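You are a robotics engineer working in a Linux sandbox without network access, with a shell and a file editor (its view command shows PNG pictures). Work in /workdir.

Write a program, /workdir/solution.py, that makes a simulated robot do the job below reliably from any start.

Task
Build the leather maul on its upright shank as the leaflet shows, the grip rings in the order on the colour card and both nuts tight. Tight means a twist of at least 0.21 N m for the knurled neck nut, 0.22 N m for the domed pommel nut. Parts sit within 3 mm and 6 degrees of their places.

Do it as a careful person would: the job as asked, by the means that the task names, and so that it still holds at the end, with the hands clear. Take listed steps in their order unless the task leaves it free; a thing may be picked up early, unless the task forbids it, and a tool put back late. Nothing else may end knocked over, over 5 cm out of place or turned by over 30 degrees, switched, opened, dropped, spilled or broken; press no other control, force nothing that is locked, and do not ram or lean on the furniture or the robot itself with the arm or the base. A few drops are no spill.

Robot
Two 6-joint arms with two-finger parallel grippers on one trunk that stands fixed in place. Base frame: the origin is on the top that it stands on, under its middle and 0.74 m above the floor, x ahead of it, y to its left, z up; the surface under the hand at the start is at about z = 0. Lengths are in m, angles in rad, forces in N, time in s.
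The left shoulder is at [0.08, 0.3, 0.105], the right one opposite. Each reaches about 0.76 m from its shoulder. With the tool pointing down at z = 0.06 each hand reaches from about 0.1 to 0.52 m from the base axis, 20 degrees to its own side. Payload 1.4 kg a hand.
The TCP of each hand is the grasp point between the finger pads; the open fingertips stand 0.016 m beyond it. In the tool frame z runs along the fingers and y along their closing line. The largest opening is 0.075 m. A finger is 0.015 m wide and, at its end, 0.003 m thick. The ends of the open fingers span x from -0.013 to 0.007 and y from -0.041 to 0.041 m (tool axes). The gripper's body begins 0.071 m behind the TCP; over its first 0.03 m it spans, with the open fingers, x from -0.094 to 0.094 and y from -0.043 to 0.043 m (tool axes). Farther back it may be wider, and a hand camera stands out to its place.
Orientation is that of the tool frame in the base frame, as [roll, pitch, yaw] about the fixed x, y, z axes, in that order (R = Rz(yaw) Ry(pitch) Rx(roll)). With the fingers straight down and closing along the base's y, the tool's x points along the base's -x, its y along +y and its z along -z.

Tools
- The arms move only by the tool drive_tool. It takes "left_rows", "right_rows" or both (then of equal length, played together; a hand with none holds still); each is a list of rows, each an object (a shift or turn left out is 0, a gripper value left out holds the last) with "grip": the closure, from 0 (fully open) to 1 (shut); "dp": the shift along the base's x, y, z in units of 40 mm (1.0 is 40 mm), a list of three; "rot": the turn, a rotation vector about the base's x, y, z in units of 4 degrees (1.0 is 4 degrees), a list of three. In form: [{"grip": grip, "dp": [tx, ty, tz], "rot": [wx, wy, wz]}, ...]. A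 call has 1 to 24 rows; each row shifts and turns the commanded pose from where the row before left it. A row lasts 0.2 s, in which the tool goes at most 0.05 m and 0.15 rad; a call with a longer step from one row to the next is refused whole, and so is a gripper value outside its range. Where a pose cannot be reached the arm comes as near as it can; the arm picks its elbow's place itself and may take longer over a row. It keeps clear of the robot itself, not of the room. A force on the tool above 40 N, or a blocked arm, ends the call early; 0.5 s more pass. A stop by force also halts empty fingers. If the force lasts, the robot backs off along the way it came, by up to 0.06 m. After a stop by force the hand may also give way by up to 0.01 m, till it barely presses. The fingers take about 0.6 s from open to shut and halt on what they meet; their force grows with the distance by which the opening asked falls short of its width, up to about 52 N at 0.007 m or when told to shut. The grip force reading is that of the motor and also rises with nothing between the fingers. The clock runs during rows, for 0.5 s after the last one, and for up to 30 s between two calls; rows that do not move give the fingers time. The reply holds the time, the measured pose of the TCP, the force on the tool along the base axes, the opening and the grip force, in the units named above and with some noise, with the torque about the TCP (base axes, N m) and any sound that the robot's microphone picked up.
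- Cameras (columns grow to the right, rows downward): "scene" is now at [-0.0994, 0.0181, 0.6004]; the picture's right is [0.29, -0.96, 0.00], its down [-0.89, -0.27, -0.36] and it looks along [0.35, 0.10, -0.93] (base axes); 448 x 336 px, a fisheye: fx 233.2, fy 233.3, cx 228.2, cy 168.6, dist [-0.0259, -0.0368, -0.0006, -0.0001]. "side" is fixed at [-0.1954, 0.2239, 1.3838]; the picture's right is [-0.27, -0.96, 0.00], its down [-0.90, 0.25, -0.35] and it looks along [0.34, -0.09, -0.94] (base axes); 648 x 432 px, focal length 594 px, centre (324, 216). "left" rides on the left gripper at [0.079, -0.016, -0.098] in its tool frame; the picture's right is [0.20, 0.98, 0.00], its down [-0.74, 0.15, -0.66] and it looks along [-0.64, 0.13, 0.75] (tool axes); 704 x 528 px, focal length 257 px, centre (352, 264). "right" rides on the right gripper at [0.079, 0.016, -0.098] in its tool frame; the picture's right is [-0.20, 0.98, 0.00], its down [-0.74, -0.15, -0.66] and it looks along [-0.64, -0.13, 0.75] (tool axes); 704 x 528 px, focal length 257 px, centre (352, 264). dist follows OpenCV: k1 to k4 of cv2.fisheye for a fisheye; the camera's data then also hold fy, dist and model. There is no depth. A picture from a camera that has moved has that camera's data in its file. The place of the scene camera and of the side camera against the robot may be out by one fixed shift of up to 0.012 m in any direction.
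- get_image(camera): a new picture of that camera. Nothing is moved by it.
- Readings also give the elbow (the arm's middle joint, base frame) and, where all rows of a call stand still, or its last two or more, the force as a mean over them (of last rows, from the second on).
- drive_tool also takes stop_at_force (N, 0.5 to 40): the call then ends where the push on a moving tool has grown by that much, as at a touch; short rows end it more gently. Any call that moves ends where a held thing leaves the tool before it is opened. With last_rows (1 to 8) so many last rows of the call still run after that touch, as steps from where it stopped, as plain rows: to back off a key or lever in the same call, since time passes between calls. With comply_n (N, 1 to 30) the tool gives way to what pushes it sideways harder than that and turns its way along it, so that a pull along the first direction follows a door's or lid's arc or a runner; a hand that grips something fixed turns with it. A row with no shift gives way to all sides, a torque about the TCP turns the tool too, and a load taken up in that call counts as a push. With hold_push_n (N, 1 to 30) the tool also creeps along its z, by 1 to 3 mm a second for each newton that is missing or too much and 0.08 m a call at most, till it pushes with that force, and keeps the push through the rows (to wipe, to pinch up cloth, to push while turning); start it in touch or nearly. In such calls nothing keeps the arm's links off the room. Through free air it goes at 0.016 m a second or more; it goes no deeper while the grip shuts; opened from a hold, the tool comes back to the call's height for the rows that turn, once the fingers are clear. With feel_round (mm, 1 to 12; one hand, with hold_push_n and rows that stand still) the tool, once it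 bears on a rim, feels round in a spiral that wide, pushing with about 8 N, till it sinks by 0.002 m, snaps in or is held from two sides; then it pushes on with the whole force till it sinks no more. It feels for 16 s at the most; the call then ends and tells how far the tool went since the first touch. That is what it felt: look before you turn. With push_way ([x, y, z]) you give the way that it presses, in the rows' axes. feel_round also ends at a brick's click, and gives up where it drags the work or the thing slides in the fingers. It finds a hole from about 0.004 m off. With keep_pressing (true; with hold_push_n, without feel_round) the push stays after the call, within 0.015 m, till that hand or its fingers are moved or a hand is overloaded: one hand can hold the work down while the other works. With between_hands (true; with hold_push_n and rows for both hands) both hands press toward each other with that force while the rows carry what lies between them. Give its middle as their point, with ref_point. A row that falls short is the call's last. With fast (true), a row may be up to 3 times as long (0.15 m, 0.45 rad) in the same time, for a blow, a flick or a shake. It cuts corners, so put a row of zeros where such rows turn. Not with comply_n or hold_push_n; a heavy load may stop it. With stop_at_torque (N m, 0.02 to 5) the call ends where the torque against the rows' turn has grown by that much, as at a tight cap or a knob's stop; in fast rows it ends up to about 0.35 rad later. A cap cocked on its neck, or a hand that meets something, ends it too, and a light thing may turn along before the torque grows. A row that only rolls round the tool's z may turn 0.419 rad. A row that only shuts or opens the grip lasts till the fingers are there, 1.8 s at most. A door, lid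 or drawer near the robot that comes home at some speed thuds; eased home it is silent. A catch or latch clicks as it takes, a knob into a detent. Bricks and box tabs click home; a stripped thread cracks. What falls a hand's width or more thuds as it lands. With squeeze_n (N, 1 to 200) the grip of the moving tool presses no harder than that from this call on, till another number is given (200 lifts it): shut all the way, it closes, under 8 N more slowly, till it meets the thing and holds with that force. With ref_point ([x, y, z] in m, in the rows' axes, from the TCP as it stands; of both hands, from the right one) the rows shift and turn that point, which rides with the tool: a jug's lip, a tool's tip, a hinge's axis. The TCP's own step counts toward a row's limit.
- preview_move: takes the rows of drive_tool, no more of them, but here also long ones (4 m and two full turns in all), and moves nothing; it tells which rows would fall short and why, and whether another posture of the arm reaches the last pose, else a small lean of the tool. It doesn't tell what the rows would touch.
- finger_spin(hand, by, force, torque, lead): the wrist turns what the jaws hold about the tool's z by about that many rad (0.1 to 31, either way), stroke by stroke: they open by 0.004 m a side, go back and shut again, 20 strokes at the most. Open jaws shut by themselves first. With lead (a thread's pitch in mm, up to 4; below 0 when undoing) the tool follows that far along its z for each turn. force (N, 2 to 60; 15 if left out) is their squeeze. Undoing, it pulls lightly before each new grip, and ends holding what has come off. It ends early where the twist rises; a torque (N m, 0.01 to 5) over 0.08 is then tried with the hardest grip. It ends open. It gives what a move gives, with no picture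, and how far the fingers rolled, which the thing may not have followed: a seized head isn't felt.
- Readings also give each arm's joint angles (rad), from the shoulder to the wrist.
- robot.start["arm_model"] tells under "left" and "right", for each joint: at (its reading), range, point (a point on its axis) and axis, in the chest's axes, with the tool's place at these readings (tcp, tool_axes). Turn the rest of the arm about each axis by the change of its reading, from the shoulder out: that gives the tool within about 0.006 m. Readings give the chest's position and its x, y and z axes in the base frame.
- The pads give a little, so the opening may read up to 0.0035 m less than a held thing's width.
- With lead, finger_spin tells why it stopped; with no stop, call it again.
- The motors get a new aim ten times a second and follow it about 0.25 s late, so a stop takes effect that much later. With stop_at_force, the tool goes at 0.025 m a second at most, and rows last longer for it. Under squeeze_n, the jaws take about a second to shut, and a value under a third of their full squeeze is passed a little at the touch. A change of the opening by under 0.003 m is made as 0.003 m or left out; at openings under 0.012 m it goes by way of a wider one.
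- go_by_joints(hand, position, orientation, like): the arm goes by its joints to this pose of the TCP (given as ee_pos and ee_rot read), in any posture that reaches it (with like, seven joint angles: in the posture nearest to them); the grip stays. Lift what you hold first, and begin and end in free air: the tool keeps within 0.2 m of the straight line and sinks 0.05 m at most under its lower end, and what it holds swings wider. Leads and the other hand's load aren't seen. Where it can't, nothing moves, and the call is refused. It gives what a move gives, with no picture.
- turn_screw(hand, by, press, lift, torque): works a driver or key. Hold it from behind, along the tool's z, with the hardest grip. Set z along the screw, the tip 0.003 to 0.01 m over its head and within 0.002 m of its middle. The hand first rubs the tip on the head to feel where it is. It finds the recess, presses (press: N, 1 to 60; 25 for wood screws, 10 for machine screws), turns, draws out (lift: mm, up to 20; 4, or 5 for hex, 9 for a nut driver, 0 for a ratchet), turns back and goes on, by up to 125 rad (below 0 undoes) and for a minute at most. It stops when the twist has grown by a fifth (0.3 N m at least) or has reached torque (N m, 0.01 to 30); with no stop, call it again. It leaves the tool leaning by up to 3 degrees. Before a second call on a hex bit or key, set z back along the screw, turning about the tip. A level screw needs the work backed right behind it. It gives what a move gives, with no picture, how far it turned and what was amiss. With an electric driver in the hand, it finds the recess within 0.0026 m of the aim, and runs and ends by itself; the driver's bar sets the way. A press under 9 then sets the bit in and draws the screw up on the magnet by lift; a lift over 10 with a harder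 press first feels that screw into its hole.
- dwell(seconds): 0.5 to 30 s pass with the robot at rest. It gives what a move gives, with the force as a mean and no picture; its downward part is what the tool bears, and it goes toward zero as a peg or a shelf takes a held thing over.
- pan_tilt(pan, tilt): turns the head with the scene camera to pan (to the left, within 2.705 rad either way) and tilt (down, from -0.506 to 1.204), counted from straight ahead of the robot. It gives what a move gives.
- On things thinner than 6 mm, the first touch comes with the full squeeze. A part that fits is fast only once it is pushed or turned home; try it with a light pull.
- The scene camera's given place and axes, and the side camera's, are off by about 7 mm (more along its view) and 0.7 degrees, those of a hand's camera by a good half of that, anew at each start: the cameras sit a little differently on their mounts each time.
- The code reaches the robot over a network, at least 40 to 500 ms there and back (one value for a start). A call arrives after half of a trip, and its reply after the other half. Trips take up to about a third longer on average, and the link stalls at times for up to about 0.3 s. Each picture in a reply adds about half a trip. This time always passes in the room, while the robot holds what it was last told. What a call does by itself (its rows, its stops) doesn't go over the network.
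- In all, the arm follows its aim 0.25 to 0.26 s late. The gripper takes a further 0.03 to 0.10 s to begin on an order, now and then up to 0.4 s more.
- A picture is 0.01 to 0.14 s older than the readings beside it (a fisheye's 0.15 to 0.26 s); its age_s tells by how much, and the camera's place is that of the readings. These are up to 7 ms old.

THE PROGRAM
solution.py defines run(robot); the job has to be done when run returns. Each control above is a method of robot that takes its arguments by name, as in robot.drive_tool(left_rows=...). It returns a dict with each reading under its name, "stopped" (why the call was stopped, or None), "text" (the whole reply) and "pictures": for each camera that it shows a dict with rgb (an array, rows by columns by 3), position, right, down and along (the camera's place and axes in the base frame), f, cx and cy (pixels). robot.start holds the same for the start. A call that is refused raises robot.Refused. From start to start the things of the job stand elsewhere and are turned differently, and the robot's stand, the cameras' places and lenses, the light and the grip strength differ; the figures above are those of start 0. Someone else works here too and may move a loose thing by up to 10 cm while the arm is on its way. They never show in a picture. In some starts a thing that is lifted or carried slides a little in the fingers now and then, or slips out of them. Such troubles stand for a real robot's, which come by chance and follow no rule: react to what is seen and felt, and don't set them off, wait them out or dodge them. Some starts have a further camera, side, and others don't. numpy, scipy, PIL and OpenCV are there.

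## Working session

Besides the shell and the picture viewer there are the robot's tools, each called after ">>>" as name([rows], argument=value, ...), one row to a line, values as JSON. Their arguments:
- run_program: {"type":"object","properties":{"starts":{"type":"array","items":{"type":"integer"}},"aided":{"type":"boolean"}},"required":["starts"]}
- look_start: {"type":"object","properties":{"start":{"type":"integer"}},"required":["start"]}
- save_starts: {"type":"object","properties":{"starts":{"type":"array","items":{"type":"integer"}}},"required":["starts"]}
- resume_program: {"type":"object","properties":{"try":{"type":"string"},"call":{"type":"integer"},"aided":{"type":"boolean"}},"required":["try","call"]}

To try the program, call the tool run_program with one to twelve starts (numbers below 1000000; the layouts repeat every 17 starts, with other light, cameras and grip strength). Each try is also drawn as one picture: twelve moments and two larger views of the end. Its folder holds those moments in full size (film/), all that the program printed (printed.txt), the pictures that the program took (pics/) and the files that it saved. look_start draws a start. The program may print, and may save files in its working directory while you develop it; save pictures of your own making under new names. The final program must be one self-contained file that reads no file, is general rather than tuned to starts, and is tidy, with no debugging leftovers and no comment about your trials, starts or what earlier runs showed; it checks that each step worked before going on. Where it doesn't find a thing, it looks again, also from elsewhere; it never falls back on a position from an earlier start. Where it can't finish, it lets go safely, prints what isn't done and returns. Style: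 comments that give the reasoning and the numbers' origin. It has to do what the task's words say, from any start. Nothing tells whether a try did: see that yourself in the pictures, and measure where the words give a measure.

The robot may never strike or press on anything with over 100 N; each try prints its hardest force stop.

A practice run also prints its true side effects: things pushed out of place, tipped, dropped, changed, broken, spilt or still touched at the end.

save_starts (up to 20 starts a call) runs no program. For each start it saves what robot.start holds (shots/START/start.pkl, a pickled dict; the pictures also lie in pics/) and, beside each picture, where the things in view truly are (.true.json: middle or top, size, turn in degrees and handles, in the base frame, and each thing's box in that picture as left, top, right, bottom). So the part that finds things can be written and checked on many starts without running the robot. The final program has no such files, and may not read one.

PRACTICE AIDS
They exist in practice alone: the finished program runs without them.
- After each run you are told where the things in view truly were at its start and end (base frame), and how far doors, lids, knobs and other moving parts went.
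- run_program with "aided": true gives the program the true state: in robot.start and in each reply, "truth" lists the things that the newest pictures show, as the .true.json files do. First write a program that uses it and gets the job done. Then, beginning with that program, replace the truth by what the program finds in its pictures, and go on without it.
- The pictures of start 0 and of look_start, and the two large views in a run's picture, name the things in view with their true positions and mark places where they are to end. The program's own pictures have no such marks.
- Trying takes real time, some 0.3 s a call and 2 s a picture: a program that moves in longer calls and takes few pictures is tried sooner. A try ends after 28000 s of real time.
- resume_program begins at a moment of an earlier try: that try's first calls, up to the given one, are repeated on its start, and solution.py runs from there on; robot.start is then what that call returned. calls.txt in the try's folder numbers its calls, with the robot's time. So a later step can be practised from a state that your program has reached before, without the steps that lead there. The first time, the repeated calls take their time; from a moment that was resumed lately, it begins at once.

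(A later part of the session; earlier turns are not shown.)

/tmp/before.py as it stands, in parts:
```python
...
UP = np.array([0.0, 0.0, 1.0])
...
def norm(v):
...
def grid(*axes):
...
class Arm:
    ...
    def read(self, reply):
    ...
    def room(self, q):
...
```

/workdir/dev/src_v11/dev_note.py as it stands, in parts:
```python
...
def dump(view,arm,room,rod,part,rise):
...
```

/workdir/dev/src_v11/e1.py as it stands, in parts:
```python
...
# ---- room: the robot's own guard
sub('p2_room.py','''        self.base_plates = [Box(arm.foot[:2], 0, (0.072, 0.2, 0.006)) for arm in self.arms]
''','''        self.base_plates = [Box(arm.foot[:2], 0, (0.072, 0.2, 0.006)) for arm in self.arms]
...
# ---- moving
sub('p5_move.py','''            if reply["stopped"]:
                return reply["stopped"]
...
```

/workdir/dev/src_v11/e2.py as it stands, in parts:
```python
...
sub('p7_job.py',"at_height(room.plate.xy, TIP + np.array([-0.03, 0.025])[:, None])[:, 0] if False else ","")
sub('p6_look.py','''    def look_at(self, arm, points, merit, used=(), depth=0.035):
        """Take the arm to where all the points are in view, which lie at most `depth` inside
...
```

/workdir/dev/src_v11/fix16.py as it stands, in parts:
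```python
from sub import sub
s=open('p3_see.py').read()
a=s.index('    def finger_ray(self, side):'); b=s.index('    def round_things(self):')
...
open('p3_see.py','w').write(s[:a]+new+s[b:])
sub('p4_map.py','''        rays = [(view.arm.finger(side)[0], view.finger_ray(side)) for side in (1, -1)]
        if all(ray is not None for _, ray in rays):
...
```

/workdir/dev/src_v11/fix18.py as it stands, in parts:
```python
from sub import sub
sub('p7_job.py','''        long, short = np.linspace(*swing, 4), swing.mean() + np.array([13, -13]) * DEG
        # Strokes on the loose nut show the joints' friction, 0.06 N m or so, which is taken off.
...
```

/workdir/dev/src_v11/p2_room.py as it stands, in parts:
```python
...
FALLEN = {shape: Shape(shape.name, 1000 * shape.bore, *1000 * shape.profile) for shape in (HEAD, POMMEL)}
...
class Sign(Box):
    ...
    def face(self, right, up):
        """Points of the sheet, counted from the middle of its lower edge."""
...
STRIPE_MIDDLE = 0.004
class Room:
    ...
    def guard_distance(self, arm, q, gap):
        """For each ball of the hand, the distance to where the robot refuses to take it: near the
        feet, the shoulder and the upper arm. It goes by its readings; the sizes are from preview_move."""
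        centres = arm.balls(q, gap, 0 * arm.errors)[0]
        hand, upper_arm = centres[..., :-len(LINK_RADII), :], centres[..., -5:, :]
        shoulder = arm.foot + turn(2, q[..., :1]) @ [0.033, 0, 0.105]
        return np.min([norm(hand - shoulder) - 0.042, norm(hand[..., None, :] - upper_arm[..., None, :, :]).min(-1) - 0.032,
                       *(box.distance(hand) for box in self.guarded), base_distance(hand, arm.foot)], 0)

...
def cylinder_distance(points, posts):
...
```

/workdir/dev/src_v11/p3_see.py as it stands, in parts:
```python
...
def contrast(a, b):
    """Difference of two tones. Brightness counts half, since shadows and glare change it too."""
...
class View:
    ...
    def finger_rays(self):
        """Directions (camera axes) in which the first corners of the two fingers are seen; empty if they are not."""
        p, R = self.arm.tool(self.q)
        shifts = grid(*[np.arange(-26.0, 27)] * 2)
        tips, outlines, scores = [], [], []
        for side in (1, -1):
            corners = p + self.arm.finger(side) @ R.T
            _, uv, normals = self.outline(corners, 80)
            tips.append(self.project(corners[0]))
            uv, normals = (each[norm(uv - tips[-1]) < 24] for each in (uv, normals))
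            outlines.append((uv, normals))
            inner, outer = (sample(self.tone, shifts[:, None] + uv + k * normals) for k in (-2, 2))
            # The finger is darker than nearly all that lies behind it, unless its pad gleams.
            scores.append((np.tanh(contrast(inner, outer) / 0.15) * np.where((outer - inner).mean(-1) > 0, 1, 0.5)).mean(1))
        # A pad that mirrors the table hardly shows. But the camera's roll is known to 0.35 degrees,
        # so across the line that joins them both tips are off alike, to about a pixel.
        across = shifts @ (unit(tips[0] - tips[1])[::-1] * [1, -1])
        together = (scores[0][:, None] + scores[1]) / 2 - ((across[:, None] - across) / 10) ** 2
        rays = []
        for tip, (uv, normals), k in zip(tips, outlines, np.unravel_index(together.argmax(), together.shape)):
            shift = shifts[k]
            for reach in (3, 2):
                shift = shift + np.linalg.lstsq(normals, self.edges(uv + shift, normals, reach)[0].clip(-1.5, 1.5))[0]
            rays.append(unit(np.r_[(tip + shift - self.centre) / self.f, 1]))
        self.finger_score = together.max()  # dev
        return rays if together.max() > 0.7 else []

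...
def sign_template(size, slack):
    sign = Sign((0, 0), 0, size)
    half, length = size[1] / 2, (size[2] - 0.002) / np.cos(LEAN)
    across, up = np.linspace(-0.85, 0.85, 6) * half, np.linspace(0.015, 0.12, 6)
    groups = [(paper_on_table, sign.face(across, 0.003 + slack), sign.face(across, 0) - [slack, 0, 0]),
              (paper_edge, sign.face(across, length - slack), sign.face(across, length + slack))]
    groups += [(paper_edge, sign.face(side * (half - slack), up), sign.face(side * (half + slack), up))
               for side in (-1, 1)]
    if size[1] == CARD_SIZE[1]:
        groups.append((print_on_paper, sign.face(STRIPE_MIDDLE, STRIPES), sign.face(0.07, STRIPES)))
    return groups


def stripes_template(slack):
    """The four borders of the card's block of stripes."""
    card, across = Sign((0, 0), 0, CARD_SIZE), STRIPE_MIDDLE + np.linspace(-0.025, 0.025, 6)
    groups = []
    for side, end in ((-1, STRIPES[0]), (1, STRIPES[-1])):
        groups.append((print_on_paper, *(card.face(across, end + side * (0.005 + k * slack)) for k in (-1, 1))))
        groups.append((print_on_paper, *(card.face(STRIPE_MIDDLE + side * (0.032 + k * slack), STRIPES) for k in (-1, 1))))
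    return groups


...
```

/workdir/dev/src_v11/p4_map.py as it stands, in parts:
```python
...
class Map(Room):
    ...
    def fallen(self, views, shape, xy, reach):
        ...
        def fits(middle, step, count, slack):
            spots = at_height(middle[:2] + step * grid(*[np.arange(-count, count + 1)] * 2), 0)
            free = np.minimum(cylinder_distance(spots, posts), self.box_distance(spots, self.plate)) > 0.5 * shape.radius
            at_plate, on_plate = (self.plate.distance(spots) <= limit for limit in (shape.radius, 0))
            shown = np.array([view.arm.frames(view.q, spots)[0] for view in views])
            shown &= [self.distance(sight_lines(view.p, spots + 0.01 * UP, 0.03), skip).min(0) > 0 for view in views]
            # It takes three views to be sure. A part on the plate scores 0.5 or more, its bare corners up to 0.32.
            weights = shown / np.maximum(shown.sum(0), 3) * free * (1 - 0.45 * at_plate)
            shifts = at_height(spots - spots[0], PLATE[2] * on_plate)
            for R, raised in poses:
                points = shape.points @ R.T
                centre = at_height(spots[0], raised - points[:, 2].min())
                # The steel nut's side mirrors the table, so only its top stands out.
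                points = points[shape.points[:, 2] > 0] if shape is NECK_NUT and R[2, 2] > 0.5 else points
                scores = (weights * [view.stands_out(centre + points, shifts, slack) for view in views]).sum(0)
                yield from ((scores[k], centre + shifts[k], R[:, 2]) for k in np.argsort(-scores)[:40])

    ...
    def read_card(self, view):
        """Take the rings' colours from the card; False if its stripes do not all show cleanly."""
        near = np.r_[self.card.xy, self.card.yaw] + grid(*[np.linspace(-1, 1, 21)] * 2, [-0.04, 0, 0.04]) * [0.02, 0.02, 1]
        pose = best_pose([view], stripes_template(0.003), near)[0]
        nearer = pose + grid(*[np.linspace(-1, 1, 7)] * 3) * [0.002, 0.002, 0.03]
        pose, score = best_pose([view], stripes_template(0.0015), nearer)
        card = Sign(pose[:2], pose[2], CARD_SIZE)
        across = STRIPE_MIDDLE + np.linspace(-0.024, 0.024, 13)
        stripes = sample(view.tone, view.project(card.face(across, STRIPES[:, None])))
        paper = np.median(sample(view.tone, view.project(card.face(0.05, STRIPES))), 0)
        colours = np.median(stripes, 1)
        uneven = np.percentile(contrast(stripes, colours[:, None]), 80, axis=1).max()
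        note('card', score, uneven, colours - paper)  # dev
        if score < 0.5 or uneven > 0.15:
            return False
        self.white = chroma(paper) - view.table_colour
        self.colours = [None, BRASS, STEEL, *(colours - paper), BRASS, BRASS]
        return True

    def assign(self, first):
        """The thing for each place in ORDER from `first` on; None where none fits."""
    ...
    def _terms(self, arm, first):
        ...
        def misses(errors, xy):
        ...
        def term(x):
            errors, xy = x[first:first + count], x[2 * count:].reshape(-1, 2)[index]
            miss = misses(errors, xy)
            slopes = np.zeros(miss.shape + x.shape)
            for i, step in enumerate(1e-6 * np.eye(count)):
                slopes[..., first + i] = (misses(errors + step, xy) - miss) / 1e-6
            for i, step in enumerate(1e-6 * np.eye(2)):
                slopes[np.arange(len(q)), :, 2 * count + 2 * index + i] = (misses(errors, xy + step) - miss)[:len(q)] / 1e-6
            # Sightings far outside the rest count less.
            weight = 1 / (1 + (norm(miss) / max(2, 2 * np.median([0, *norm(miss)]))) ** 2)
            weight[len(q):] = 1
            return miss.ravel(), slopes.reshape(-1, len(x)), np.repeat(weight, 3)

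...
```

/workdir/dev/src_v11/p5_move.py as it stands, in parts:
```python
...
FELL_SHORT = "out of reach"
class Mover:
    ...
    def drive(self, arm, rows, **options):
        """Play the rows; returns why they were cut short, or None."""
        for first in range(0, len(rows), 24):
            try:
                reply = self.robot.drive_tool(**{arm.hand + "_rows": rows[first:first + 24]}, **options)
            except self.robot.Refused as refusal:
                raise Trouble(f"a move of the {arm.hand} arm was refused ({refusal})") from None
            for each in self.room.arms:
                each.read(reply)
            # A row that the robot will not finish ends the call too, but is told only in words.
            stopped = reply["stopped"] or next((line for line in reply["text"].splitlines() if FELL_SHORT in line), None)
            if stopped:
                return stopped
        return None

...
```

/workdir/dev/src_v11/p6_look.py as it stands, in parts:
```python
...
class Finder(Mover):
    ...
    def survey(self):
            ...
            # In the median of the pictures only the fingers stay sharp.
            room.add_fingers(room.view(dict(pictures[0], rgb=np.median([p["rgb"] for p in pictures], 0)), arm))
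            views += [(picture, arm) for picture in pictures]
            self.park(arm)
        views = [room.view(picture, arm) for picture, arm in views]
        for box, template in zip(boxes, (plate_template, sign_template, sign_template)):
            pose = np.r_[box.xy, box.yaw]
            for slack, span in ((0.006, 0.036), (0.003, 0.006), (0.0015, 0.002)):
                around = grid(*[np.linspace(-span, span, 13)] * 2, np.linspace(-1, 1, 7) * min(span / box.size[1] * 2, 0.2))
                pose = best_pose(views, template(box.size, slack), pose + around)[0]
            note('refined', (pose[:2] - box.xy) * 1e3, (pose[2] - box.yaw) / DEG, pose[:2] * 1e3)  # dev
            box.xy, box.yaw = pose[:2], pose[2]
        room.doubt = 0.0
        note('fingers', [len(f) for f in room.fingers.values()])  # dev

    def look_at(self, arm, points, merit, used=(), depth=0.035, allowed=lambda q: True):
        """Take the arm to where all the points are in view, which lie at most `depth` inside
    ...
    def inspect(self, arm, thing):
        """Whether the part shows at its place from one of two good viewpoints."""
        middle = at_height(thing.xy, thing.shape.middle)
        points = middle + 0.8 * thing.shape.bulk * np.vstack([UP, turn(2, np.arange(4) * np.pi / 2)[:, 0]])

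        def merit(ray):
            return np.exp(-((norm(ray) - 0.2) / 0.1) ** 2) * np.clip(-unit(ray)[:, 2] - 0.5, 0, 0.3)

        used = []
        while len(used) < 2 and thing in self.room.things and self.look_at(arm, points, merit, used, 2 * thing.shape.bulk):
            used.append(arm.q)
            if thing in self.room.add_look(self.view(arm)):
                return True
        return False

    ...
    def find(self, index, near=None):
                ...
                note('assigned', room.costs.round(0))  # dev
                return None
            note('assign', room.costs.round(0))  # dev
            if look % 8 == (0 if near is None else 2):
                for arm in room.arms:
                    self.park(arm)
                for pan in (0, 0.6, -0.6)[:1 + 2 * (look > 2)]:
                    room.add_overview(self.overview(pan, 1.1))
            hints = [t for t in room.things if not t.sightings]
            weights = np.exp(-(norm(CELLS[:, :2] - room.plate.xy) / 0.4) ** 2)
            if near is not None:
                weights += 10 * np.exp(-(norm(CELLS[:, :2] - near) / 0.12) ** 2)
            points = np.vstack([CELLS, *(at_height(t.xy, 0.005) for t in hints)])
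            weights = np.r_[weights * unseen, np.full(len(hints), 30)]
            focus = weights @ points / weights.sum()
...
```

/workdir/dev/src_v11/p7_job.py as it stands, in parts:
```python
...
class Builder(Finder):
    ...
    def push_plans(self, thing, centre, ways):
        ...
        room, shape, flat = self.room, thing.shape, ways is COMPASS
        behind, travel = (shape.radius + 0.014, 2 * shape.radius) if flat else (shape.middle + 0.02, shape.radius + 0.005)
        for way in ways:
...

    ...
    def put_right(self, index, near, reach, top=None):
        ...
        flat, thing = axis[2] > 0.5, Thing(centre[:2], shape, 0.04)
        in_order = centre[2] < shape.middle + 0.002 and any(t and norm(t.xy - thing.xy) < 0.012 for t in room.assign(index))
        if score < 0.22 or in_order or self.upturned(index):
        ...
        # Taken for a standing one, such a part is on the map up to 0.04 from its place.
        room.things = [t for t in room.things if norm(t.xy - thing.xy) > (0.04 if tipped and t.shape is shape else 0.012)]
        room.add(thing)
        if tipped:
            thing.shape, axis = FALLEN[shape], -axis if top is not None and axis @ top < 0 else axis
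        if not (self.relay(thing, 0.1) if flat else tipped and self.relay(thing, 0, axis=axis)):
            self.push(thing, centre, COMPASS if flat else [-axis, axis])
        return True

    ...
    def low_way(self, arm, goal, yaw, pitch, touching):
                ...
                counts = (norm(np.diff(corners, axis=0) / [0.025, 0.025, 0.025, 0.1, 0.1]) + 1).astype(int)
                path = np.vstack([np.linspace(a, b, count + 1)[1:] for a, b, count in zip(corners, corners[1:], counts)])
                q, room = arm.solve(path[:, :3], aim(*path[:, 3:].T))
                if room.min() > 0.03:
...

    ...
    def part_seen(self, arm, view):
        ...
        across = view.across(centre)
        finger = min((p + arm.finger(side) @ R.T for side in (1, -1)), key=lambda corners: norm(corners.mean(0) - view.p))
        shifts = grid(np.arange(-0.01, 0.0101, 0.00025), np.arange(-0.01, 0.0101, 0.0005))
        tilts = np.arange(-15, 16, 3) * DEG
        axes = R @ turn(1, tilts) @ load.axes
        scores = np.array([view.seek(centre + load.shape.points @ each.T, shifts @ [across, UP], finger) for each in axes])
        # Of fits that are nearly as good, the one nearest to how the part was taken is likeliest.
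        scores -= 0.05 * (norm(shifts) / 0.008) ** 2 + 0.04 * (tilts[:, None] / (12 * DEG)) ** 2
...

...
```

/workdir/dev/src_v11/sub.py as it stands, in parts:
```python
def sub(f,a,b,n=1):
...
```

```bash
cd /workdir/src; python3 - <<'E'
from sub import sub
sub('p2_room.py',"""norm(hand - shoulder) - 0.042, norm(hand[..., None, :]""","""norm(hand - shoulder) - 0.042,
                       norm(hand[..., None, :]""")
sub('p3_see.py',"""            scores.append((np.tanh(contrast(inner, outer) / 0.15) * np.where(""","""            scores.append((np.tanh(contrast(inner, outer) / 0.15)
                           * np.where(""")
sub('p3_see.py',"""        groups.append((print_on_paper, *(card.face(STRIPE_MIDDLE""","""        groups.append((print_on_paper,
                       *(card.face(STRIPE_MIDDLE""")
sub('p4_map.py',"""            free = np.minimum(cylinder_distance(spots, posts), self.box_distance""","""            free = np.minimum(cylinder_distance(spots, posts),
                              self.box_distance""")
sub('p4_map.py',"""        near = np.r_[self.card.xy, self.card.yaw] + grid(*[np.linspace(-1, 1, 21)] * 2, [-0.04, 0, 0.04]) * [0.02, 0.02, 1]""",
"""        near = (np.r_[self.card.xy, self.card.yaw]
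                + grid(*[np.linspace(-1, 1, 21)] * 2, [-0.04, 0, 0.04]) * [0.02, 0.02, 1])""")
sub('p4_map.py',"""2 * index + i] = (misses(errors, xy + step) - miss)[:len(q)] / 1e-6""","""2 * index + i] = (
                    (misses(errors, xy + step) - miss)[:len(q)] / 1e-6)""")
sub('p5_move.py',"""            stopped = reply["stopped"] or next((line for line in reply["text"].splitlines() if FELL_SHORT in line), None)""",
"""            stopped = (reply["stopped"]
                       or next((line for line in reply["text"].splitlines() if FELL_SHORT in line), None))""")
sub('p6_look.py',"""grid(*[np.linspace(-span, span, 13)] * 2, np.linspace(-1, 1, 7)""","""grid(*[np.linspace(-span, span, 13)] * 2,
                              np.linspace(-1, 1, 7)""")
sub('p6_look.py',"""        while len(used) < 2 and thing in self.room.things and self.look_at(arm, points, merit, used, 2 * thing.shape.bulk):""",
"""        while (len(used) < 2 and thing in self.room.things
               and self.look_at(arm, points, merit, used, 2 * thing.shape.bulk)):""")
f='p7_job.py'
sub(f,"""        behind, travel = (shape.radius + 0.014, 2 * shape.radius) if flat else (shape.middle + 0.02, shape.radius + 0.005)""",
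"""        behind, travel = ((shape.radius + 0.014, 2 * shape.radius) if flat
                          else (shape.middle + 0.02, shape.radius + 0.005))""")
sub(f,"""        in_order = centre[2] < shape.middle + 0.002 and any(t and norm(t.xy - thing.xy) < 0.012 for t in room.assign(index))""",
"""        in_order = (centre[2] < shape.middle + 0.002
                    and any(t and norm(t.xy - thing.xy) < 0.012 for t in room.assign(index)))""")
sub(f,"""[t for t in room.things if norm(t.xy - thing.xy) > (0.04 if""","""[t for t in room.things
                       if norm(t.xy - thing.xy) > (0.04 if""")
sub(f,"""count + 1)[1:] for a, b, count in zip(corners""","""count + 1)[1:]
                                  for a, b, count in zip(corners""")
sub(f,"""for side in (1, -1)), key=lambda corners""","""for side in (1, -1)),
                     key=lambda corners""")
sub(f,"""shifts @ [across, UP], finger) for each in axes])""","""shifts @ [across, UP], finger)
                           for each in axes])""")
E
python3 build.py; python3 - <<'E'
import ast
print('same AST:',ast.dump(ast.parse(open('/tmp/before.py').read()))==ast.dump(ast.parse(open('/workdir/solution.py').read())))
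E
python3 - <<'E'
from sub import sub
sub('p7_job.py',"""            thing.shape, axis = FALLEN[shape], -axis if top is not None and axis @ top < 0 else axis
""","""            thing.shape = FALLEN[shape]
        if tipped and top is not None and axis @ top < 0:
            axis = -axis
""")
E
python3 build.py; python3 unused.py; awk 'length>120' ../solution.py | wc -l; cp ../solution.py ../dev/final_v8.py; rm -rf ../dev/src_v11; cp -r ../src ../dev/src_v11; md5sum ../solution.py; sed -n 1,45p ../solution.py
```

```text
2382 lines
same AST: True
2384 lines
attrs never read set()
long []
0
47e70d11bde4a578ef8d2037d583e9af  ../solution.py
"""Builds the leather maul on its upright shank.

1. The head's camera finds shank, card and leaflet. Each hand then photographs the parts from
   several sides, which gives their places and, with them, how each arm truly stands.
2. The rings' order is read from the colour card; the parts are told apart by size and colour.
3. Each part is taken at a slant, lined up over the shank's tip by both hand cameras, let down
   the rod and seen to sit on its seat. The nuts are run down and tightened by swinging the hand
   round the shank.
4. After a fault the hands are cleared, the part is looked for afresh, and the step is repeated.

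Lengths are in m and angles in rad, in the base frame, unless something else is said.
"""

import cv2
import numpy as np
from scipy.ndimage import maximum_filter
from scipy.optimize import linear_sum_assignment
from scipy.spatial.distance import cdist
from scipy.spatial.transform import Rotation

UP = np.array([0.0, 0.0, 1.0])
DEG = np.pi / 180


class Trouble(Exception):
    """A step that did not work; the text says which."""


# ---------------------------------------------------------------------------- geometry

def norm(v):
    return np.linalg.norm(v, axis=-1)


def unit(v):
    return v / np.maximum(norm(v), 1e-12)[..., None]


def rot(vector):
    return Rotation.from_rotvec(vector).as_matrix()


def rotvec(R):
    return Rotation.from_matrix(R).as_rotvec()
```

>>> run_program(starts=[322,323,324,325,326,327,328,329,330,331,332,333])

```text
start 322: the program ran to its end; ended at 1900 s after 943 calls; force stops 0; side effects: none; picture: runs/080_start322/film.png
truly, at the start (base frame, m): maul head middle [0.142, 0.083, 0.03], turned 40.0 degrees; wide brass washer middle [0.389, 0.019, 0.004], turned -51.0 degrees; leather grip ring middle [0.409, -0.365, 0.005], turned 28.0 degrees; leather grip ring middle [0.313, 0.195, 0.005], turned -167.0 degrees; leather grip ring middle [0.293, -0.433, 0.005], turned 78.0 degrees; leather grip ring middle [0.234, 0.093, 0.005], turned -127.0 degrees; leather grip ring middle [0.304, -0.004, 0.005], turned -169.0 degrees; leather grip ring middle [0.154, -0.37, 0.005], turned 29.0 degrees; leather grip ring middle [0.407, 0.117, 0.005], turned -51.0 degrees; leather grip ring middle [0.248, -0.047, 0.005], turned -175.0 degrees; leather grip ring middle [0.441, -0.075, 0.005], turned -21.0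 degrees; small brass washer middle [0.15, -0.222, 0.004], turned 87.0 degrees; knurled neck nut middle [0.25, -0.332, 0.007], turned -109.0 degrees; domed pommel nut middle [0.27, -0.505, 0.011], turned 19.0 degrees; leaflet middle [0.549, -0.39, 0.133], turned -90.0 degrees; maul shank middle [0.28, -0.14, 0.11], turned -90.0 degrees
truly, at the end (base frame, m): maul head middle [0.281, -0.14, 0.05], turned -18.0 degrees; wide brass washer middle [0.28, -0.14, 0.084], turned -152.0 degrees; leather grip ring middle [0.281, -0.14, 0.137], turned 64.0 degrees; leather grip ring middle [0.28, -0.14, 0.117], turned 151.0 degrees; leather grip ring middle [0.28, -0.14, 0.167], turned 138.0 degrees; leather grip ring middle [0.28, -0.14, 0.107], turned -135.0 degrees; leather grip ring middle [0.281, -0.14, 0.147], turned 177.0 degrees; leather grip ring middle [0.28, -0.14, 0.157], turned -168.0 degrees; leather grip ring middle [0.28, -0.14, 0.127], turned -87.0 degrees; leather grip ring middle [0.28, -0.14, 0.177], turned -171.0 degrees; leather grip ring middle [0.28, -0.14, 0.187], turned -40.0 degrees; small brass washer middle [0.28, -0.14, 0.195], turned -120.0 degrees; knurled neck nut middle [0.28, -0.14, 0.095], turned -71.0 degrees; domed pommel nut middle [0.28, -0.14, 0.21], turned 69.0 degrees; maul shank middle [0.28, -0.14, 0.11], turned -91.0 degrees; leaflet middle [0.549, -0.39, 0.133], turned -90.0 degrees
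Trying again: the left arm was stopped (stopped in row 5 (left hand): the held thing left the tool; the commanded pose is now the measured one).
The neck nut is tight at 0.51 N m.
The pommel nut is tight at 0.37 N m.

start 323: the program ran to its end; ended at 1576 s after 875 calls; force stops 0; side effects: none; picture: runs/080_start323/film.png
truly, at the start (base frame, m): maul head middle [0.38, 0.026, 0.03], turned 109.0 degrees; wide brass washer middle [0.238, 0.388, 0.004], turned 100.0 degrees; leather grip ring middle [0.274, -0.277, 0.005], turned 88.0 degrees; leather grip ring middle [0.303, 0.229, 0.005], turned -41.0 degrees; leather grip ring middle [0.251, -0.084, 0.005], turned 87.0 degrees; leather grip ring middle [0.48, 0.016, 0.005], turned 152.0 degrees; leather grip ring middle [0.252, 0.16, 0.005], turned 106.0 degrees; leather grip ring middle [0.024, -0.145, 0.005], turned 115.0 degrees; leather grip ring middle [0.133, 0.181, 0.005], turned 146.0 degrees; leather grip ring middle [0.248, -0.142, 0.005], turned -154.0 degrees; leather grip ring middle [0.375, 0.152, 0.005], turned -72.0 degrees; small brass washer middle [0.141, -0.277, 0.004], turned -141.0 degrees; knurled neck nut middle [0.275, -0.212, 0.007], turned -41.0 degrees; domed pommel nut middle [0.154, 0.087, 0.011], turned 161.0 degrees; colour card middle [0.473, 0.358, 0.068], turned -107.0 degrees; leaflet middle [0.521, -0.262, 0.133], turned -91.0 degrees
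truly, at the end (base frame, m): maul head middle [0.28, 0.061, 0.05], turned 107.0 degrees; wide brass washer middle [0.28, 0.061, 0.084], turned -4.0 degrees; leather grip ring middle [0.279, 0.06, 0.107], turned 162.0 degrees; leather grip ring middle [0.28, 0.06, 0.177], turned -83.0 degrees; leather grip ring middle [0.28, 0.06, 0.127], turned 94.0 degrees; leather grip ring middle [0.28, 0.06, 0.137], turned 162.0 degrees; leather grip ring middle [0.28, 0.06, 0.147], turned 119.0 degrees; leather grip ring middle [0.28, 0.06, 0.157], turned 139.0 degrees; leather grip ring middle [0.28, 0.06, 0.167], turned 71.0 degrees; leather grip ring middle [0.28, 0.06, 0.117], turned -159.0 degrees; leather grip ring middle [0.28, 0.06, 0.187], turned -99.0 degrees; small brass washer middle [0.28, 0.06, 0.195], turned -67.0 degrees; knurled neck nut middle [0.28, 0.06, 0.095], turned -40.0 degrees; domed pommel nut middle [0.28, 0.06, 0.21], turned 122.0 degrees; colour card middle [0.473, 0.358, 0.068], turned -107.0 degrees; leaflet middle [0.521, -0.262, 0.133], turned -91.0 degrees
The neck nut is tight at 0.32 N m.
The pommel nut is tight at 0.35 N m.

start 324: the program ran to its end; ended at 1432 s after 838 calls; force stops 0; side effects: none; picture: runs/080_start324/film.png
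truly, at the start (base frame, m): maul head middle [0.104, -0.107, 0.03], turned -146.0 degrees; wide brass washer middle [0.224, -0.103, 0.004], turned 180.0 degrees; leather grip ring middle [0.361, -0.323, 0.005], turned 68.0 degrees; leather grip ring middle [0.391, 0.062, 0.005], turned 27.0 degrees; leather grip ring middle [0.326, -0.191, 0.005], turned -138.0 degrees; leather grip ring middle [0.235, 0.266, 0.005], turned -165.0 degrees; leather grip ring middle [0.195, 0.028, 0.005], turned 8.0 degrees; leather grip ring middle [0.335, -0.254, 0.005], turned -127.0 degrees; leather grip ring middle [0.222, 0.201, 0.005], turned 150.0 degrees; leather grip ring middle [0.352, -0.089, 0.005], turned -88.0 degrees; leather grip ring middle [0.358, 0.133, 0.005], turned 156.0 degrees; small brass washer middle [0.368, -0.034, 0.004], turned 54.0 degrees; knurled neck nut middle [0.253, -0.369, 0.007], turned 105.0 degrees; domed pommel nut middle [0.291, -0.115, 0.011], turned -105.0 degrees; colour card middle [0.416, 0.291, 0.068], turned -53.0 degrees; leaflet middle [0.536, -0.234, 0.133], turned -91.0 degrees
truly, at the end (base frame, m): maul head middle [0.28, 0.011, 0.05], turned -96.0 degrees; wide brass washer middle [0.28, 0.01, 0.084], turned -131.0 degrees; leather grip ring middle [0.28, 0.01, 0.107], turned 126.0 degrees; leather grip ring middle [0.279, 0.01, 0.117], turned 8.0 degrees; leather grip ring middle [0.28, 0.011, 0.127], turned -131.0 degrees; leather grip ring middle [0.28, 0.01, 0.157], turned -157.0 degrees; leather grip ring middle [0.281, 0.01, 0.147], turned -18.0 degrees; leather grip ring middle [0.281, 0.01, 0.137], turned -83.0 degrees; leather grip ring middle [0.28, 0.01, 0.167], turned 132.0 degrees; leather grip ring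 middle [0.28, 0.01, 0.177], turned -99.0 degrees; leather grip ring middle [0.28, 0.01, 0.187], turned 131.0 degrees; small brass washer middle [0.28, 0.011, 0.195], turned -19.0 degrees; knurled neck nut middle [0.28, 0.01, 0.095], turned -172.0 degrees; domed pommel nut middle [0.28, 0.01, 0.21], turned -139.0 degrees; colour card middle [0.416, 0.291, 0.068], turned -53.0 degrees; leaflet middle [0.536, -0.234, 0.133], turned -91.0 degrees
The neck nut is tight at 0.34 N m.
The pommel nut is tight at 0.38 N m.

start 325: the program ran to its end; ended at 1483 s after 895 calls; force stops 0; side effects: none; picture: runs/080_start325/film.png
truly, at the start (base frame, m): maul head middle [0.239, 0.142, 0.03], turned 40.0 degrees; wide brass washer middle [0.166, 0.026, 0.004], turned -8.0 degrees; leather grip ring middle [0.232, -0.024, 0.005], turned 77.0 degrees; leather grip ring middle [0.133, 0.24, 0.005], turned 98.0 degrees; leather grip ring middle [0.191, -0.181, 0.005], turned 82.0 degrees; leather grip ring middle [0.331, 0.36, 0.005], turned 130.0 degrees; leather grip ring middle [0.249, 0.231, 0.005], turned 44.0 degrees; leather grip ring middle [0.306, -0.204, 0.005], turned -89.0 degrees; leather grip ring middle [0.34, -0.13, 0.005], turned -31.0 degrees; leather grip ring middle [0.401, -0.038, 0.005], turned 154.0 degrees; leather grip ring middle [0.472, 0.051, 0.005], turned 124.0 degrees; small brass washer middle [0.395, -0.321, 0.004], turned 101.0 degrees; knurled neck nut middle [0.137, -0.085, 0.007], turned -55.0 degrees; domed pommel nut middle [0.417, -0.109, 0.011], turned -25.0 degrees; colour card middle [0.539, 0.269, 0.068], turned -107.0 degrees; leaflet middle [0.586, -0.221, 0.133], turned -90.0 degrees
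truly, at the end (base frame, m): maul head middle [0.33, 0.009, 0.05], turned 23.0 degrees; wide brass washer middle [0.33, 0.01, 0.084], turned -72.0 degrees; leather grip ring middle [0.33, 0.01, 0.157], turned 22.0 degrees; leather grip ring middle [0.33, 0.009, 0.177], turned 11.0 degrees; leather grip ring middle [0.33, 0.01, 0.167], turned 129.0 degrees; leather grip ring middle [0.33, 0.01, 0.137], turned 68.0 degrees; leather grip ring middle [0.33, 0.009, 0.147], turned 20.0 degrees; leather grip ring middle [0.33, 0.01, 0.107], turned -73.0 degrees; leather grip ring middle [0.33, 0.01, 0.127], turned -23.0 degrees; leather grip ring middle [0.33, 0.01, 0.117], turned 116.0 degrees; leather grip ring middle [0.33, 0.01, 0.186], turned 105.0 degrees; small brass washer middle [0.33, 0.01, 0.195], turned 150.0 degrees; knurled neck nut middle [0.33, 0.01, 0.095], turned -89.0 degrees; domed pommel nut middle [0.33, 0.01, 0.21], turned -34.0 degrees; colour card middle [0.539, 0.269, 0.068], turned -107.0 degrees; maul shank middle [0.33, 0.01, 0.11], turned -91.0 degrees
Trying again: the left arm was stopped (stopped in row 9 (left hand): the held thing left the tool; the commanded pose is now the measured one).
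The neck nut is tight at 0.52 N m.
Trying again: the left arm was stopped (stopped in row 6 (left hand): the held thing left the tool; the commanded pose is now the measured one).
The pommel nut is tight at 0.40 N m.

start 326: the program ran to its end; ended at 1341 s after 822 calls; force stops 0; side effects: none; picture: runs/080_start326/film.png
truly, at the start (base frame, m): maul head middle [0.437, 0.109, 0.03], turned -86.0 degrees; wide brass washer middle [0.434, 0.273, 0.004], turned 121.0 degrees; leather grip ring middle [0.345, -0.192, 0.005], turned -80.0 degrees; leather grip ring middle [0.219, 0.285, 0.005], turned -69.0 degrees; leather grip ring middle [0.336, -0.126, 0.005], turned -22.0 degrees; leather grip ring middle [0.229, -0.048, 0.005], turned -139.0 degrees; leather grip ring middle [0.331, 0.337, 0.005], turned 38.0 degrees; leather grip ring middle [0.101, -0.133, 0.005], turned -145.0 degrees; leather grip ring middle [0.496, 0.04, 0.005], turned 71.0 degrees; leather grip ring middle [0.418, -0.286, 0.005], turned -34.0 degrees; leather grip ring middle [0.196, 0.063, 0.005], turned 82.0 degrees; small brass washer middle [0.241, 0.007, 0.004], turned 3.0 degrees; knurled neck nut middle [0.164, -0.143, 0.007], turned -163.0 degrees; domed pommel nut middle [0.439, -0.199, 0.011], turned 19.0 degrees; leaflet middle [0.599, -0.24, 0.133], turned -90.0 degrees; colour card middle [0.603, 0.175, 0.068], turned -85.0 degrees
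truly, at the end (base frame, m): maul head middle [0.329, 0.01, 0.05], turned -107.0 degrees; wide brass washer middle [0.331, 0.01, 0.084], turned 76.0 degrees; leather grip ring middle [0.33, 0.01, 0.107], turned -68.0 degrees; leather grip ring middle [0.33, 0.01, 0.177], turned -171.0 degrees; leather grip ring middle [0.33, 0.01, 0.127], turned -14.0 degrees; leather grip ring middle [0.33, 0.01, 0.137], turned -116.0 degrees; leather grip ring middle [0.33, 0.01, 0.147], turned -19.0 degrees; leather grip ring middle [0.33, 0.01, 0.157], turned -103.0 degrees; leather grip ring middle [0.33, 0.01, 0.167], turned 54.0 degrees; leather grip ring middle [0.33, 0.01, 0.117], turned 11.0 degrees; leather grip ring middle [0.33, 0.01, 0.187], turned 94.0 degrees; small brass washer middle [0.33, 0.009, 0.195], turned -30.0 degrees; knurled neck nut middle [0.33, 0.01, 0.095], turned -102.0 degrees; domed pommel nut middle [0.33, 0.01, 0.21], turned 20.0 degrees; maul shank middle [0.33, 0.01, 0.11], turned -91.0 degrees
Trying again: the fingers did not close on the wide washer.
The neck nut is tight at 0.34 N m.
The pommel nut is tight at 0.59 N m.

start 327: the program ran to its end; ended at 1608 s after 868 calls; force stops 0; side effects: none; picture: runs/080_start327/film.png
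truly, at the start (base frame, m): maul head middle [0.201, 0.102, 0.03], turned -121.0 degrees; wide brass washer middle [0.267, 0.332, 0.004], turned -169.0 degrees; leather grip ring middle [0.37, 0.066, 0.005], turned 16.0 degrees; leather grip ring middle [0.266, 0.397, 0.005], turned -3.0 degrees; leather grip ring middle [0.443, -0.019, 0.005], turned -35.0 degrees; leather grip ring middle [0.381, 0.327, 0.005], turned 155.0 degrees; leather grip ring middle [0.421, 0.477, 0.005], turned 155.0 degrees; leather grip ring middle [0.216, -0.026, 0.005], turned -69.0 degrees; leather grip ring middle [0.452, 0.143, 0.005], turned -148.0 degrees; leather grip ring middle [0.313, -0.002, 0.005], turned 76.0 degrees; leather grip ring middle [0.255, 0.475, 0.005], turned -47.0 degrees; small brass washer middle [0.438, -0.076, 0.004], turned -174.0 degrees; knurled neck nut middle [0.285, 0.088, 0.007], turned 94.0 degrees; domed pommel nut middle [0.144, -0.049, 0.011], turned -96.0 degrees; maul shank middle [0.33, 0.21, 0.11], turned -90.0 degrees; colour card middle [0.606, 0.422, 0.068], turned -92.0 degrees
truly, at the end (base frame, m): maul head middle [0.329, 0.21, 0.05], turned -50.0 degrees; wide brass washer middle [0.33, 0.211, 0.084], turned 139.0 degrees; leather grip ring middle [0.33, 0.21, 0.107], turned 42.0 degrees; leather grip ring middle [0.33, 0.21, 0.177], turned -73.0 degrees; leather grip ring middle [0.33, 0.211, 0.127], turned -2.0 degrees; leather grip ring middle [0.33, 0.21, 0.137], turned 129.0 degrees; leather grip ring middle [0.33, 0.21, 0.147], turned 100.0 degrees; leather grip ring middle [0.33, 0.211, 0.157], turned -25.0 degrees; leather grip ring middle [0.33, 0.21, 0.167], turned -175.0 degrees; leather grip ring middle [0.329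, 0.21, 0.117], turned 114.0 degrees; leather grip ring middle [0.33, 0.21, 0.187], turned -115.0 degrees; small brass washer middle [0.33, 0.211, 0.195], turned -152.0 degrees; knurled neck nut middle [0.33, 0.21, 0.095], turned 106.0 degrees; domed pommel nut middle [0.33, 0.21, 0.21], turned -68.0 degrees; maul shank middle [0.33, 0.21, 0.11], turned -91.0 degrees
The neck nut is tight at 0.36 N m.
Trying again: from close by that is not the ring wanted.
The pommel nut is tight at 0.33 N m.

start 328: the program ran to its end; ended at 1492 s after 917 calls; force stops 0; side effects: none; picture: runs/080_start328/film.png
truly, at the start (base frame, m): maul head middle [0.294, 0.128, 0.03], turned -82.0 degrees; wide brass washer middle [0.128, 0.069, 0.004], turned 164.0 degrees; leather grip ring middle [0.152, -0.152, 0.005], turned -142.0 degrees; leather grip ring middle [0.268, 0.417, 0.005], turned -33.0 degrees; leather grip ring middle [0.274, -0.249, 0.005], turned -50.0 degrees; leather grip ring middle [0.442, 0.256, 0.005], turned 35.0 degrees; leather grip ring middle [0.27, 0.274, 0.005], turned -180.0 degrees; leather grip ring middle [0.236, 0.008, 0.005], turned 116.0 degrees; leather grip ring middle [0.34, 0.237, 0.005], turned -122.0 degrees; leather grip ring middle [0.153, -0.086, 0.005], turned 150.0 degrees; leather grip ring middle [0.181, 0.163, 0.005], turned -40.0 degrees; small brass washer middle [0.352, -0.085, 0.004], turned 10.0 degrees; knurled neck nut middle [0.408, -0.046, 0.007], turned -16.0 degrees; domed pommel nut middle [0.283, -0.128, 0.011], turned 178.0 degrees; leaflet middle [0.558, -0.312, 0.133], turned -92.0 degrees; colour card middle [0.575, 0.171, 0.068], turned -74.0 degrees
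truly, at the end (base frame, m): maul head middle [0.331, 0.01, 0.05], turned -95.0 degrees; wide brass washer middle [0.331, 0.01, 0.084], turned -22.0 degrees; leather grip ring middle [0.33, 0.01, 0.137], turned -113.0 degrees; leather grip ring middle [0.33, 0.01, 0.177], turned -128.0 degrees; leather grip ring middle [0.331, 0.01, 0.127], turned -31.0 degrees; leather grip ring middle [0.33, 0.01, 0.107], turned -7.0 degrees; leather grip ring middle [0.33, 0.01, 0.147], turned 118.0 degrees; leather grip ring middle [0.33, 0.01, 0.157], turned 111.0 degrees; leather grip ring middle [0.33, 0.01, 0.167], turned -159.0 degrees; leather grip ring middle [0.33, 0.01, 0.117], turned 178.0 degrees; leather grip ring middle [0.33, 0.01, 0.187], turned -69.0 degrees; small brass washer middle [0.33, 0.01, 0.195], turned -14.0 degrees; knurled neck nut middle [0.33, 0.01, 0.095], turned -31.0 degrees; domed pommel nut middle [0.33, 0.01, 0.21], turned 173.0 degrees; leaflet middle [0.558, -0.312, 0.133], turned -92.0 degrees; maul shank middle [0.33, 0.01, 0.11], turned -91.0 degrees
Trying again: the fingers did not close on the wide washer.
The neck nut is tight at 0.33 N m.
The pommel nut is tight at 0.39 N m.

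start 329: the program ran to its end; ended at 1370 s after 814 calls; force stops 0; side effects: none; picture: runs/080_start329/film.png
truly, at the start (base frame, m): maul head middle [0.162, 0.064, 0.03], turned 75.0 degrees; wide brass washer middle [0.395, 0.264, 0.004], turned 158.0 degrees; leather grip ring middle [0.323, -0.263, 0.005], turned -38.0 degrees; leather grip ring middle [0.397, 0.137, 0.005], turned -122.0 degrees; leather grip ring middle [0.114, -0.009, 0.005], turned 37.0 degrees; leather grip ring middle [0.214, -0.024, 0.005], turned 87.0 degrees; leather grip ring middle [0.35, 0.344, 0.005], turned 14.0 degrees; leather grip ring middle [0.337, -0.329, 0.005], turned 51.0 degrees; leather grip ring middle [0.418, -0.055, 0.005], turned 92.0 degrees; leather grip ring middle [0.327, -0.173, 0.005], turned -138.0 degrees; leather grip ring middle [0.318, 0.139, 0.005], turned 140.0 degrees; small brass washer middle [0.233, -0.269, 0.004], turned 4.0 degrees; knurled neck nut middle [0.248, -0.081, 0.007], turned -115.0 degrees; domed pommel nut middle [0.06, -0.112, 0.011], turned -163.0 degrees; colour card middle [0.516, 0.211, 0.068], turned -87.0 degrees; leaflet middle [0.599, -0.24, 0.133], turned -90.0 degrees
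truly, at the end (base frame, m): maul head middle [0.33, 0.009, 0.05], turned 44.0 degrees; wide brass washer middle [0.33, 0.01, 0.084], turned 78.0 degrees; leather grip ring middle [0.33, 0.01, 0.137], turned 3.0 degrees; leather grip ring middle [0.33, 0.009, 0.117], turned -146.0 degrees; leather grip ring middle [0.33, 0.01, 0.167], turned -80.0 degrees; leather grip ring middle [0.33, 0.009, 0.107], turned 103.0 degrees; leather grip ring middle [0.33, 0.009, 0.147], turned -45.0 degrees; leather grip ring middle [0.33, 0.009, 0.157], turned 105.0 degrees; leather grip ring middle [0.33, 0.01, 0.127], turned 105.0 degrees; leather grip ring middle [0.33, 0.01, 0.177], turned -127.0 degrees; leather grip ring middle [0.33, 0.009, 0.187], turned 122.0 degrees; small brass washer middle [0.33, 0.01, 0.195], turned 91.0 degrees; knurled neck nut middle [0.33, 0.01, 0.095], turned -137.0 degrees; domed pommel nut middle [0.33, 0.01, 0.21], turned 59.0 degrees; colour card middle [0.516, 0.211, 0.068], turned -87.0 degrees; maul shank middle [0.33, 0.01, 0.11], turned -91.0 degrees
The neck nut is tight at 0.30 N m.
The pommel nut is tight at 0.48 N m.

start 330: the program ran to its end; ended at 1404 s after 845 calls; force stops 0; side effects: none; picture: runs/080_start330/film.png
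truly, at the start (base frame, m): maul head middle [0.464, 0.027, 0.03], turned 13.0 degrees; wide brass washer middle [0.158, 0.102, 0.004], turned -156.0 degrees; leather grip ring middle [0.387, -0.152, 0.005], turned -38.0 degrees; leather grip ring middle [0.312, 0.249, 0.005], turned -111.0 degrees; leather grip ring middle [0.396, -0.26, 0.005], turned -89.0 degrees; leather grip ring middle [0.539, 0.009, 0.005], turned -180.0 degrees; leather grip ring middle [0.349, 0.362, 0.005], turned 84.0 degrees; leather grip ring middle [0.289, 0.192, 0.005], turned -26.0 degrees; leather grip ring middle [0.379, -0.074, 0.005], turned 47.0 degrees; leather grip ring middle [0.189, -0.16, 0.005], turned 89.0 degrees; leather grip ring middle [0.235, -0.038, 0.005], turned 5.0 degrees; small brass washer middle [0.226, 0.093, 0.004], turned -123.0 degrees; knurled neck nut middle [0.23, -0.289, 0.007], turned -180.0 degrees; domed pommel nut middle [0.116, -0.04, 0.011], turned -104.0 degrees; leaflet middle [0.58, -0.269, 0.133], turned -93.0 degrees; colour card middle [0.61, 0.246, 0.068], turned -87.0 degrees
truly, at the end (base frame, m): maul head middle [0.33, 0.01, 0.05], turned -2.0 degrees; wide brass washer middle [0.33, 0.01, 0.084], turned 179.0 degrees; leather grip ring middle [0.331, 0.01, 0.137], turned -34.0 degrees; leather grip ring middle [0.33, 0.01, 0.117], turned -149.0 degrees; leather grip ring middle [0.33, 0.011, 0.127], turned -49.0 degrees; leather grip ring middle [0.33, 0.01, 0.157], turned -178.0 degrees; leather grip ring middle [0.33, 0.01, 0.147], turned 22.0 degrees; leather grip ring middle [0.33, 0.011, 0.107], turned -44.0 degrees; leather grip ring middle [0.33, 0.01, 0.167], turned 1.0 degrees; leather grip ring middle [0.33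, 0.01, 0.177], turned 113.0 degrees; leather grip ring middle [0.33, 0.01, 0.187], turned -7.0 degrees; small brass washer middle [0.33, 0.011, 0.195], turned -152.0 degrees; knurled neck nut middle [0.33, 0.01, 0.095], turned -108.0 degrees; domed pommel nut middle [0.33, 0.01, 0.21], turned -93.0 degrees; leaflet middle [0.58, -0.269, 0.133], turned -93.0 degrees; maul shank middle [0.33, 0.01, 0.11], turned -91.0 degrees
The neck nut is tight at 0.45 N m.
The pommel nut is tight at 0.34 N m.

start 331: the program ran to its end; ended at 1666 s after 910 calls; force stops 0; side effects: none; picture: runs/080_start331/film.png
truly, at the start (base frame, m): maul head middle [0.347, 0.121, 0.03], turned 58.0 degrees; wide brass washer middle [0.083, -0.099, 0.004], turned 16.0 degrees; leather grip ring middle [0.115, -0.471, 0.005], turned -175.0 degrees; leather grip ring middle [0.203, -0.077, 0.005], turned -100.0 degrees; leather grip ring middle [0.398, -0.526, 0.005], turned -161.0 degrees; leather grip ring middle [0.22, -0.163, 0.005], turned 14.0 degrees; leather grip ring middle [0.458, -0.116, 0.005], turned 98.0 degrees; leather grip ring middle [0.272, -0.322, 0.005], turned 104.0 degrees; leather grip ring middle [0.295, -0.018, 0.005], turned -15.0 degrees; leather grip ring middle [0.343, -0.297, 0.005], turned -129.0 degrees; leather grip ring middle [0.539, -0.137, 0.005], turned 167.0 degrees; small brass washer middle [0.308, -0.521, 0.004], turned -162.0 degrees; knurled neck nut middle [0.456, -0.205, 0.007], turned -53.0 degrees; domed pommel nut middle [0.392, -0.387, 0.011], turned 69.0 degrees; maul shank middle [0.33, -0.19, 0.11], turned -90.0 degrees; colour card middle [0.472, 0.081, 0.068], turned -78.0 degrees
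truly, at the end (base frame, m): maul head middle [0.331, -0.19, 0.05], turned 23.0 degrees; wide brass washer middle [0.33, -0.189, 0.084], turned -84.0 degrees; leather grip ring middle [0.33, -0.19, 0.157], turned -7.0 degrees; leather grip ring middle [0.33, -0.19, 0.117], turned -150.0 degrees; leather grip ring middle [0.33, -0.19, 0.167], turned -109.0 degrees; leather grip ring middle [0.33, -0.19, 0.107], turned 35.0 degrees; leather grip ring middle [0.33, -0.19, 0.147], turned 120.0 degrees; leather grip ring middle [0.33, -0.191, 0.137], turned 151.0 degrees; leather grip ring middle [0.33, -0.19, 0.127], turned -45.0 degrees; leather grip ring middle [0.33, -0.19, 0.177], turned -147.0 degrees; leather grip ring middle [0.33, -0.19, 0.187], turned 167.0 degrees; small brass washer middle [0.33, -0.19, 0.195], turned -103.0 degrees; knurled neck nut middle [0.33, -0.19, 0.095], turned -81.0 degrees; domed pommel nut middle [0.33, -0.19, 0.21], turned 68.0 degrees; maul shank middle [0.33, -0.19, 0.11], turned -91.0 degrees; colour card middle [0.472, 0.081, 0.068], turned -78.0 degrees
Trying again: the fingers did not close on the wide washer.
The neck nut is tight at 0.31 N m.
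Trying again: the right arm was stopped (stopped in row 9 (right hand): the held thing left the tool; the commanded pose is now the measured one).
The pommel nut is tight at 0.44 N m.

start 332: the program ran to its end; ended at 1554 s after 868 calls; force stops 0; side effects: none; picture: runs/080_start332/film.png
truly, at the start (base frame, m): maul head middle [0.387, -0.168, 0.03], turned -8.0 degrees; wide brass washer middle [0.226, 0.26, 0.004], turned -120.0 degrees; leather grip ring middle [0.448, -0.382, 0.005], turned 78.0 degrees; leather grip ring middle [0.446, 0.135, 0.005], turned 10.0 degrees; leather grip ring middle [0.407, 0.017, 0.005], turned 156.0 degrees; leather grip ring middle [0.41, -0.065, 0.005], turned -147.0 degrees; leather grip ring middle [0.368, 0.195, 0.005], turned 118.0 degrees; leather grip ring middle [0.456, -0.247, 0.005], turned 153.0 degrees; leather grip ring middle [0.135, 0.007, 0.005], turned 22.0 degrees; leather grip ring middle [0.27, -0.125, 0.005], turned 166.0 degrees; leather grip ring middle [0.235, 0.171, 0.005], turned 148.0 degrees; small brass washer middle [0.294, 0.119, 0.004], turned 20.0 degrees; knurled neck nut middle [0.368, -0.295, 0.007], turned 108.0 degrees; domed pommel nut middle [0.143, -0.079, 0.011], turned -36.0 degrees; colour card middle [0.482, 0.279, 0.068], turned -102.0 degrees; leaflet middle [0.599, -0.24, 0.133], turned -90.0 degrees
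truly, at the end (base frame, m): maul head middle [0.33, 0.009, 0.05], turned -10.0 degrees; wide brass washer middle [0.331, 0.01, 0.084], turned 133.0 degrees; leather grip ring middle [0.33, 0.009, 0.137], turned 118.0 degrees; leather grip ring middle [0.33, 0.01, 0.177], turned -101.0 degrees; leather grip ring middle [0.33, 0.009, 0.167], turned 103.0 degrees; leather grip ring middle [0.33, 0.009, 0.157], turned 146.0 degrees; leather grip ring middle [0.33, 0.01, 0.147], turned 88.0 degrees; leather grip ring middle [0.33, 0.01, 0.107], turned -121.0 degrees; leather grip ring middle [0.331, 0.01, 0.127], turned 48.0 degrees; leather grip ring middle [0.33, 0.01, 0.117], turned -179.0 degrees; leather grip ring middle [0.33, 0.01, 0.187], turned 124.0 degrees; small brass washer middle [0.33, 0.01, 0.195], turned 8.0 degrees; knurled neck nut middle [0.33, 0.01, 0.095], turned 134.0 degrees; domed pommel nut middle [0.33, 0.01, 0.21], turned -23.0 degrees; colour card middle [0.482, 0.279, 0.068], turned -102.0 degrees; maul shank middle [0.33, 0.01, 0.11], turned -91.0 degrees
The neck nut is tight at 0.35 N m.
Trying again: the fingers did not close on the ring.
The pommel nut is tight at 0.36 N m.

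start 333: the program ran to its end; ended at 1530 s after 805 calls; force stops 0; side effects: none; picture: runs/080_start333/film.png
truly, at the start (base frame, m): maul head middle [0.387, 0.275, 0.03], turned -87.0 degrees; wide brass washer middle [0.27, 0.169, 0.004], turned -90.0 degrees; leather grip ring middle [0.23, -0.092, 0.005], turned -176.0 degrees; leather grip ring middle [0.233, 0.089, 0.005], turned -10.0 degrees; leather grip ring middle [0.256, -0.031, 0.005], turned -129.0 degrees; leather grip ring middle [0.306, 0.363, 0.005], turned -43.0 degrees; leather grip ring middle [0.174, 0.084, 0.005], turned -129.0 degrees; leather grip ring middle [0.434, 0.086, 0.005], turned -39.0 degrees; leather grip ring middle [0.51, 0.27, 0.005], turned -70.0 degrees; leather grip ring middle [0.497, 0.117, 0.005], turned 120.0 degrees; leather grip ring middle [0.135, 0.205, 0.005], turned 90.0 degrees; small brass washer middle [0.403, -0.052, 0.004], turned -39.0 degrees; knurled neck nut middle [0.414, 0.145, 0.007], turned 173.0 degrees; domed pommel nut middle [0.132, -0.071, 0.011], turned -152.0 degrees; leaflet middle [0.573, -0.231, 0.133], turned -89.0 degrees; colour card middle [0.62, 0.218, 0.068], turned -103.0 degrees
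truly, at the end (base frame, m): maul head middle [0.33, 0.061, 0.05], turned -125.0 degrees; wide brass washer middle [0.33, 0.061, 0.084], turned -81.0 degrees; leather grip ring middle [0.329, 0.06, 0.137], turned -153.0 degrees; leather grip ring middle [0.33, 0.061, 0.177], turned 10.0 degrees; leather grip ring middle [0.33, 0.06, 0.127], turned -132.0 degrees; leather grip ring middle [0.33, 0.06, 0.107], turned -98.0 degrees; leather grip ring middle [0.329, 0.06, 0.147], turned -138.0 degrees; leather grip ring middle [0.33, 0.06, 0.157], turned -27.0 degrees; leather grip ring middle [0.33, 0.06, 0.167], turned -110.0 degrees; leather grip ring middle [0.33, 0.06, 0.117], turned 101.0 degrees; leather grip ring middle [0.33, 0.061, 0.187], turned 10.0 degrees; small brass washer middle [0.33, 0.061, 0.195], turned -26.0 degrees; knurled neck nut middle [0.33, 0.06, 0.095], turned 130.0 degrees; domed pommel nut middle [0.33, 0.06, 0.21], turned -145.0 degrees; maul shank middle [0.33, 0.06, 0.11], turned -91.0 degrees; leaflet middle [0.573, -0.231, 0.133], turned -89.0 degrees
The neck nut is tight at 0.30 N m.
The pommel nut is tight at 0.43 N m.
```

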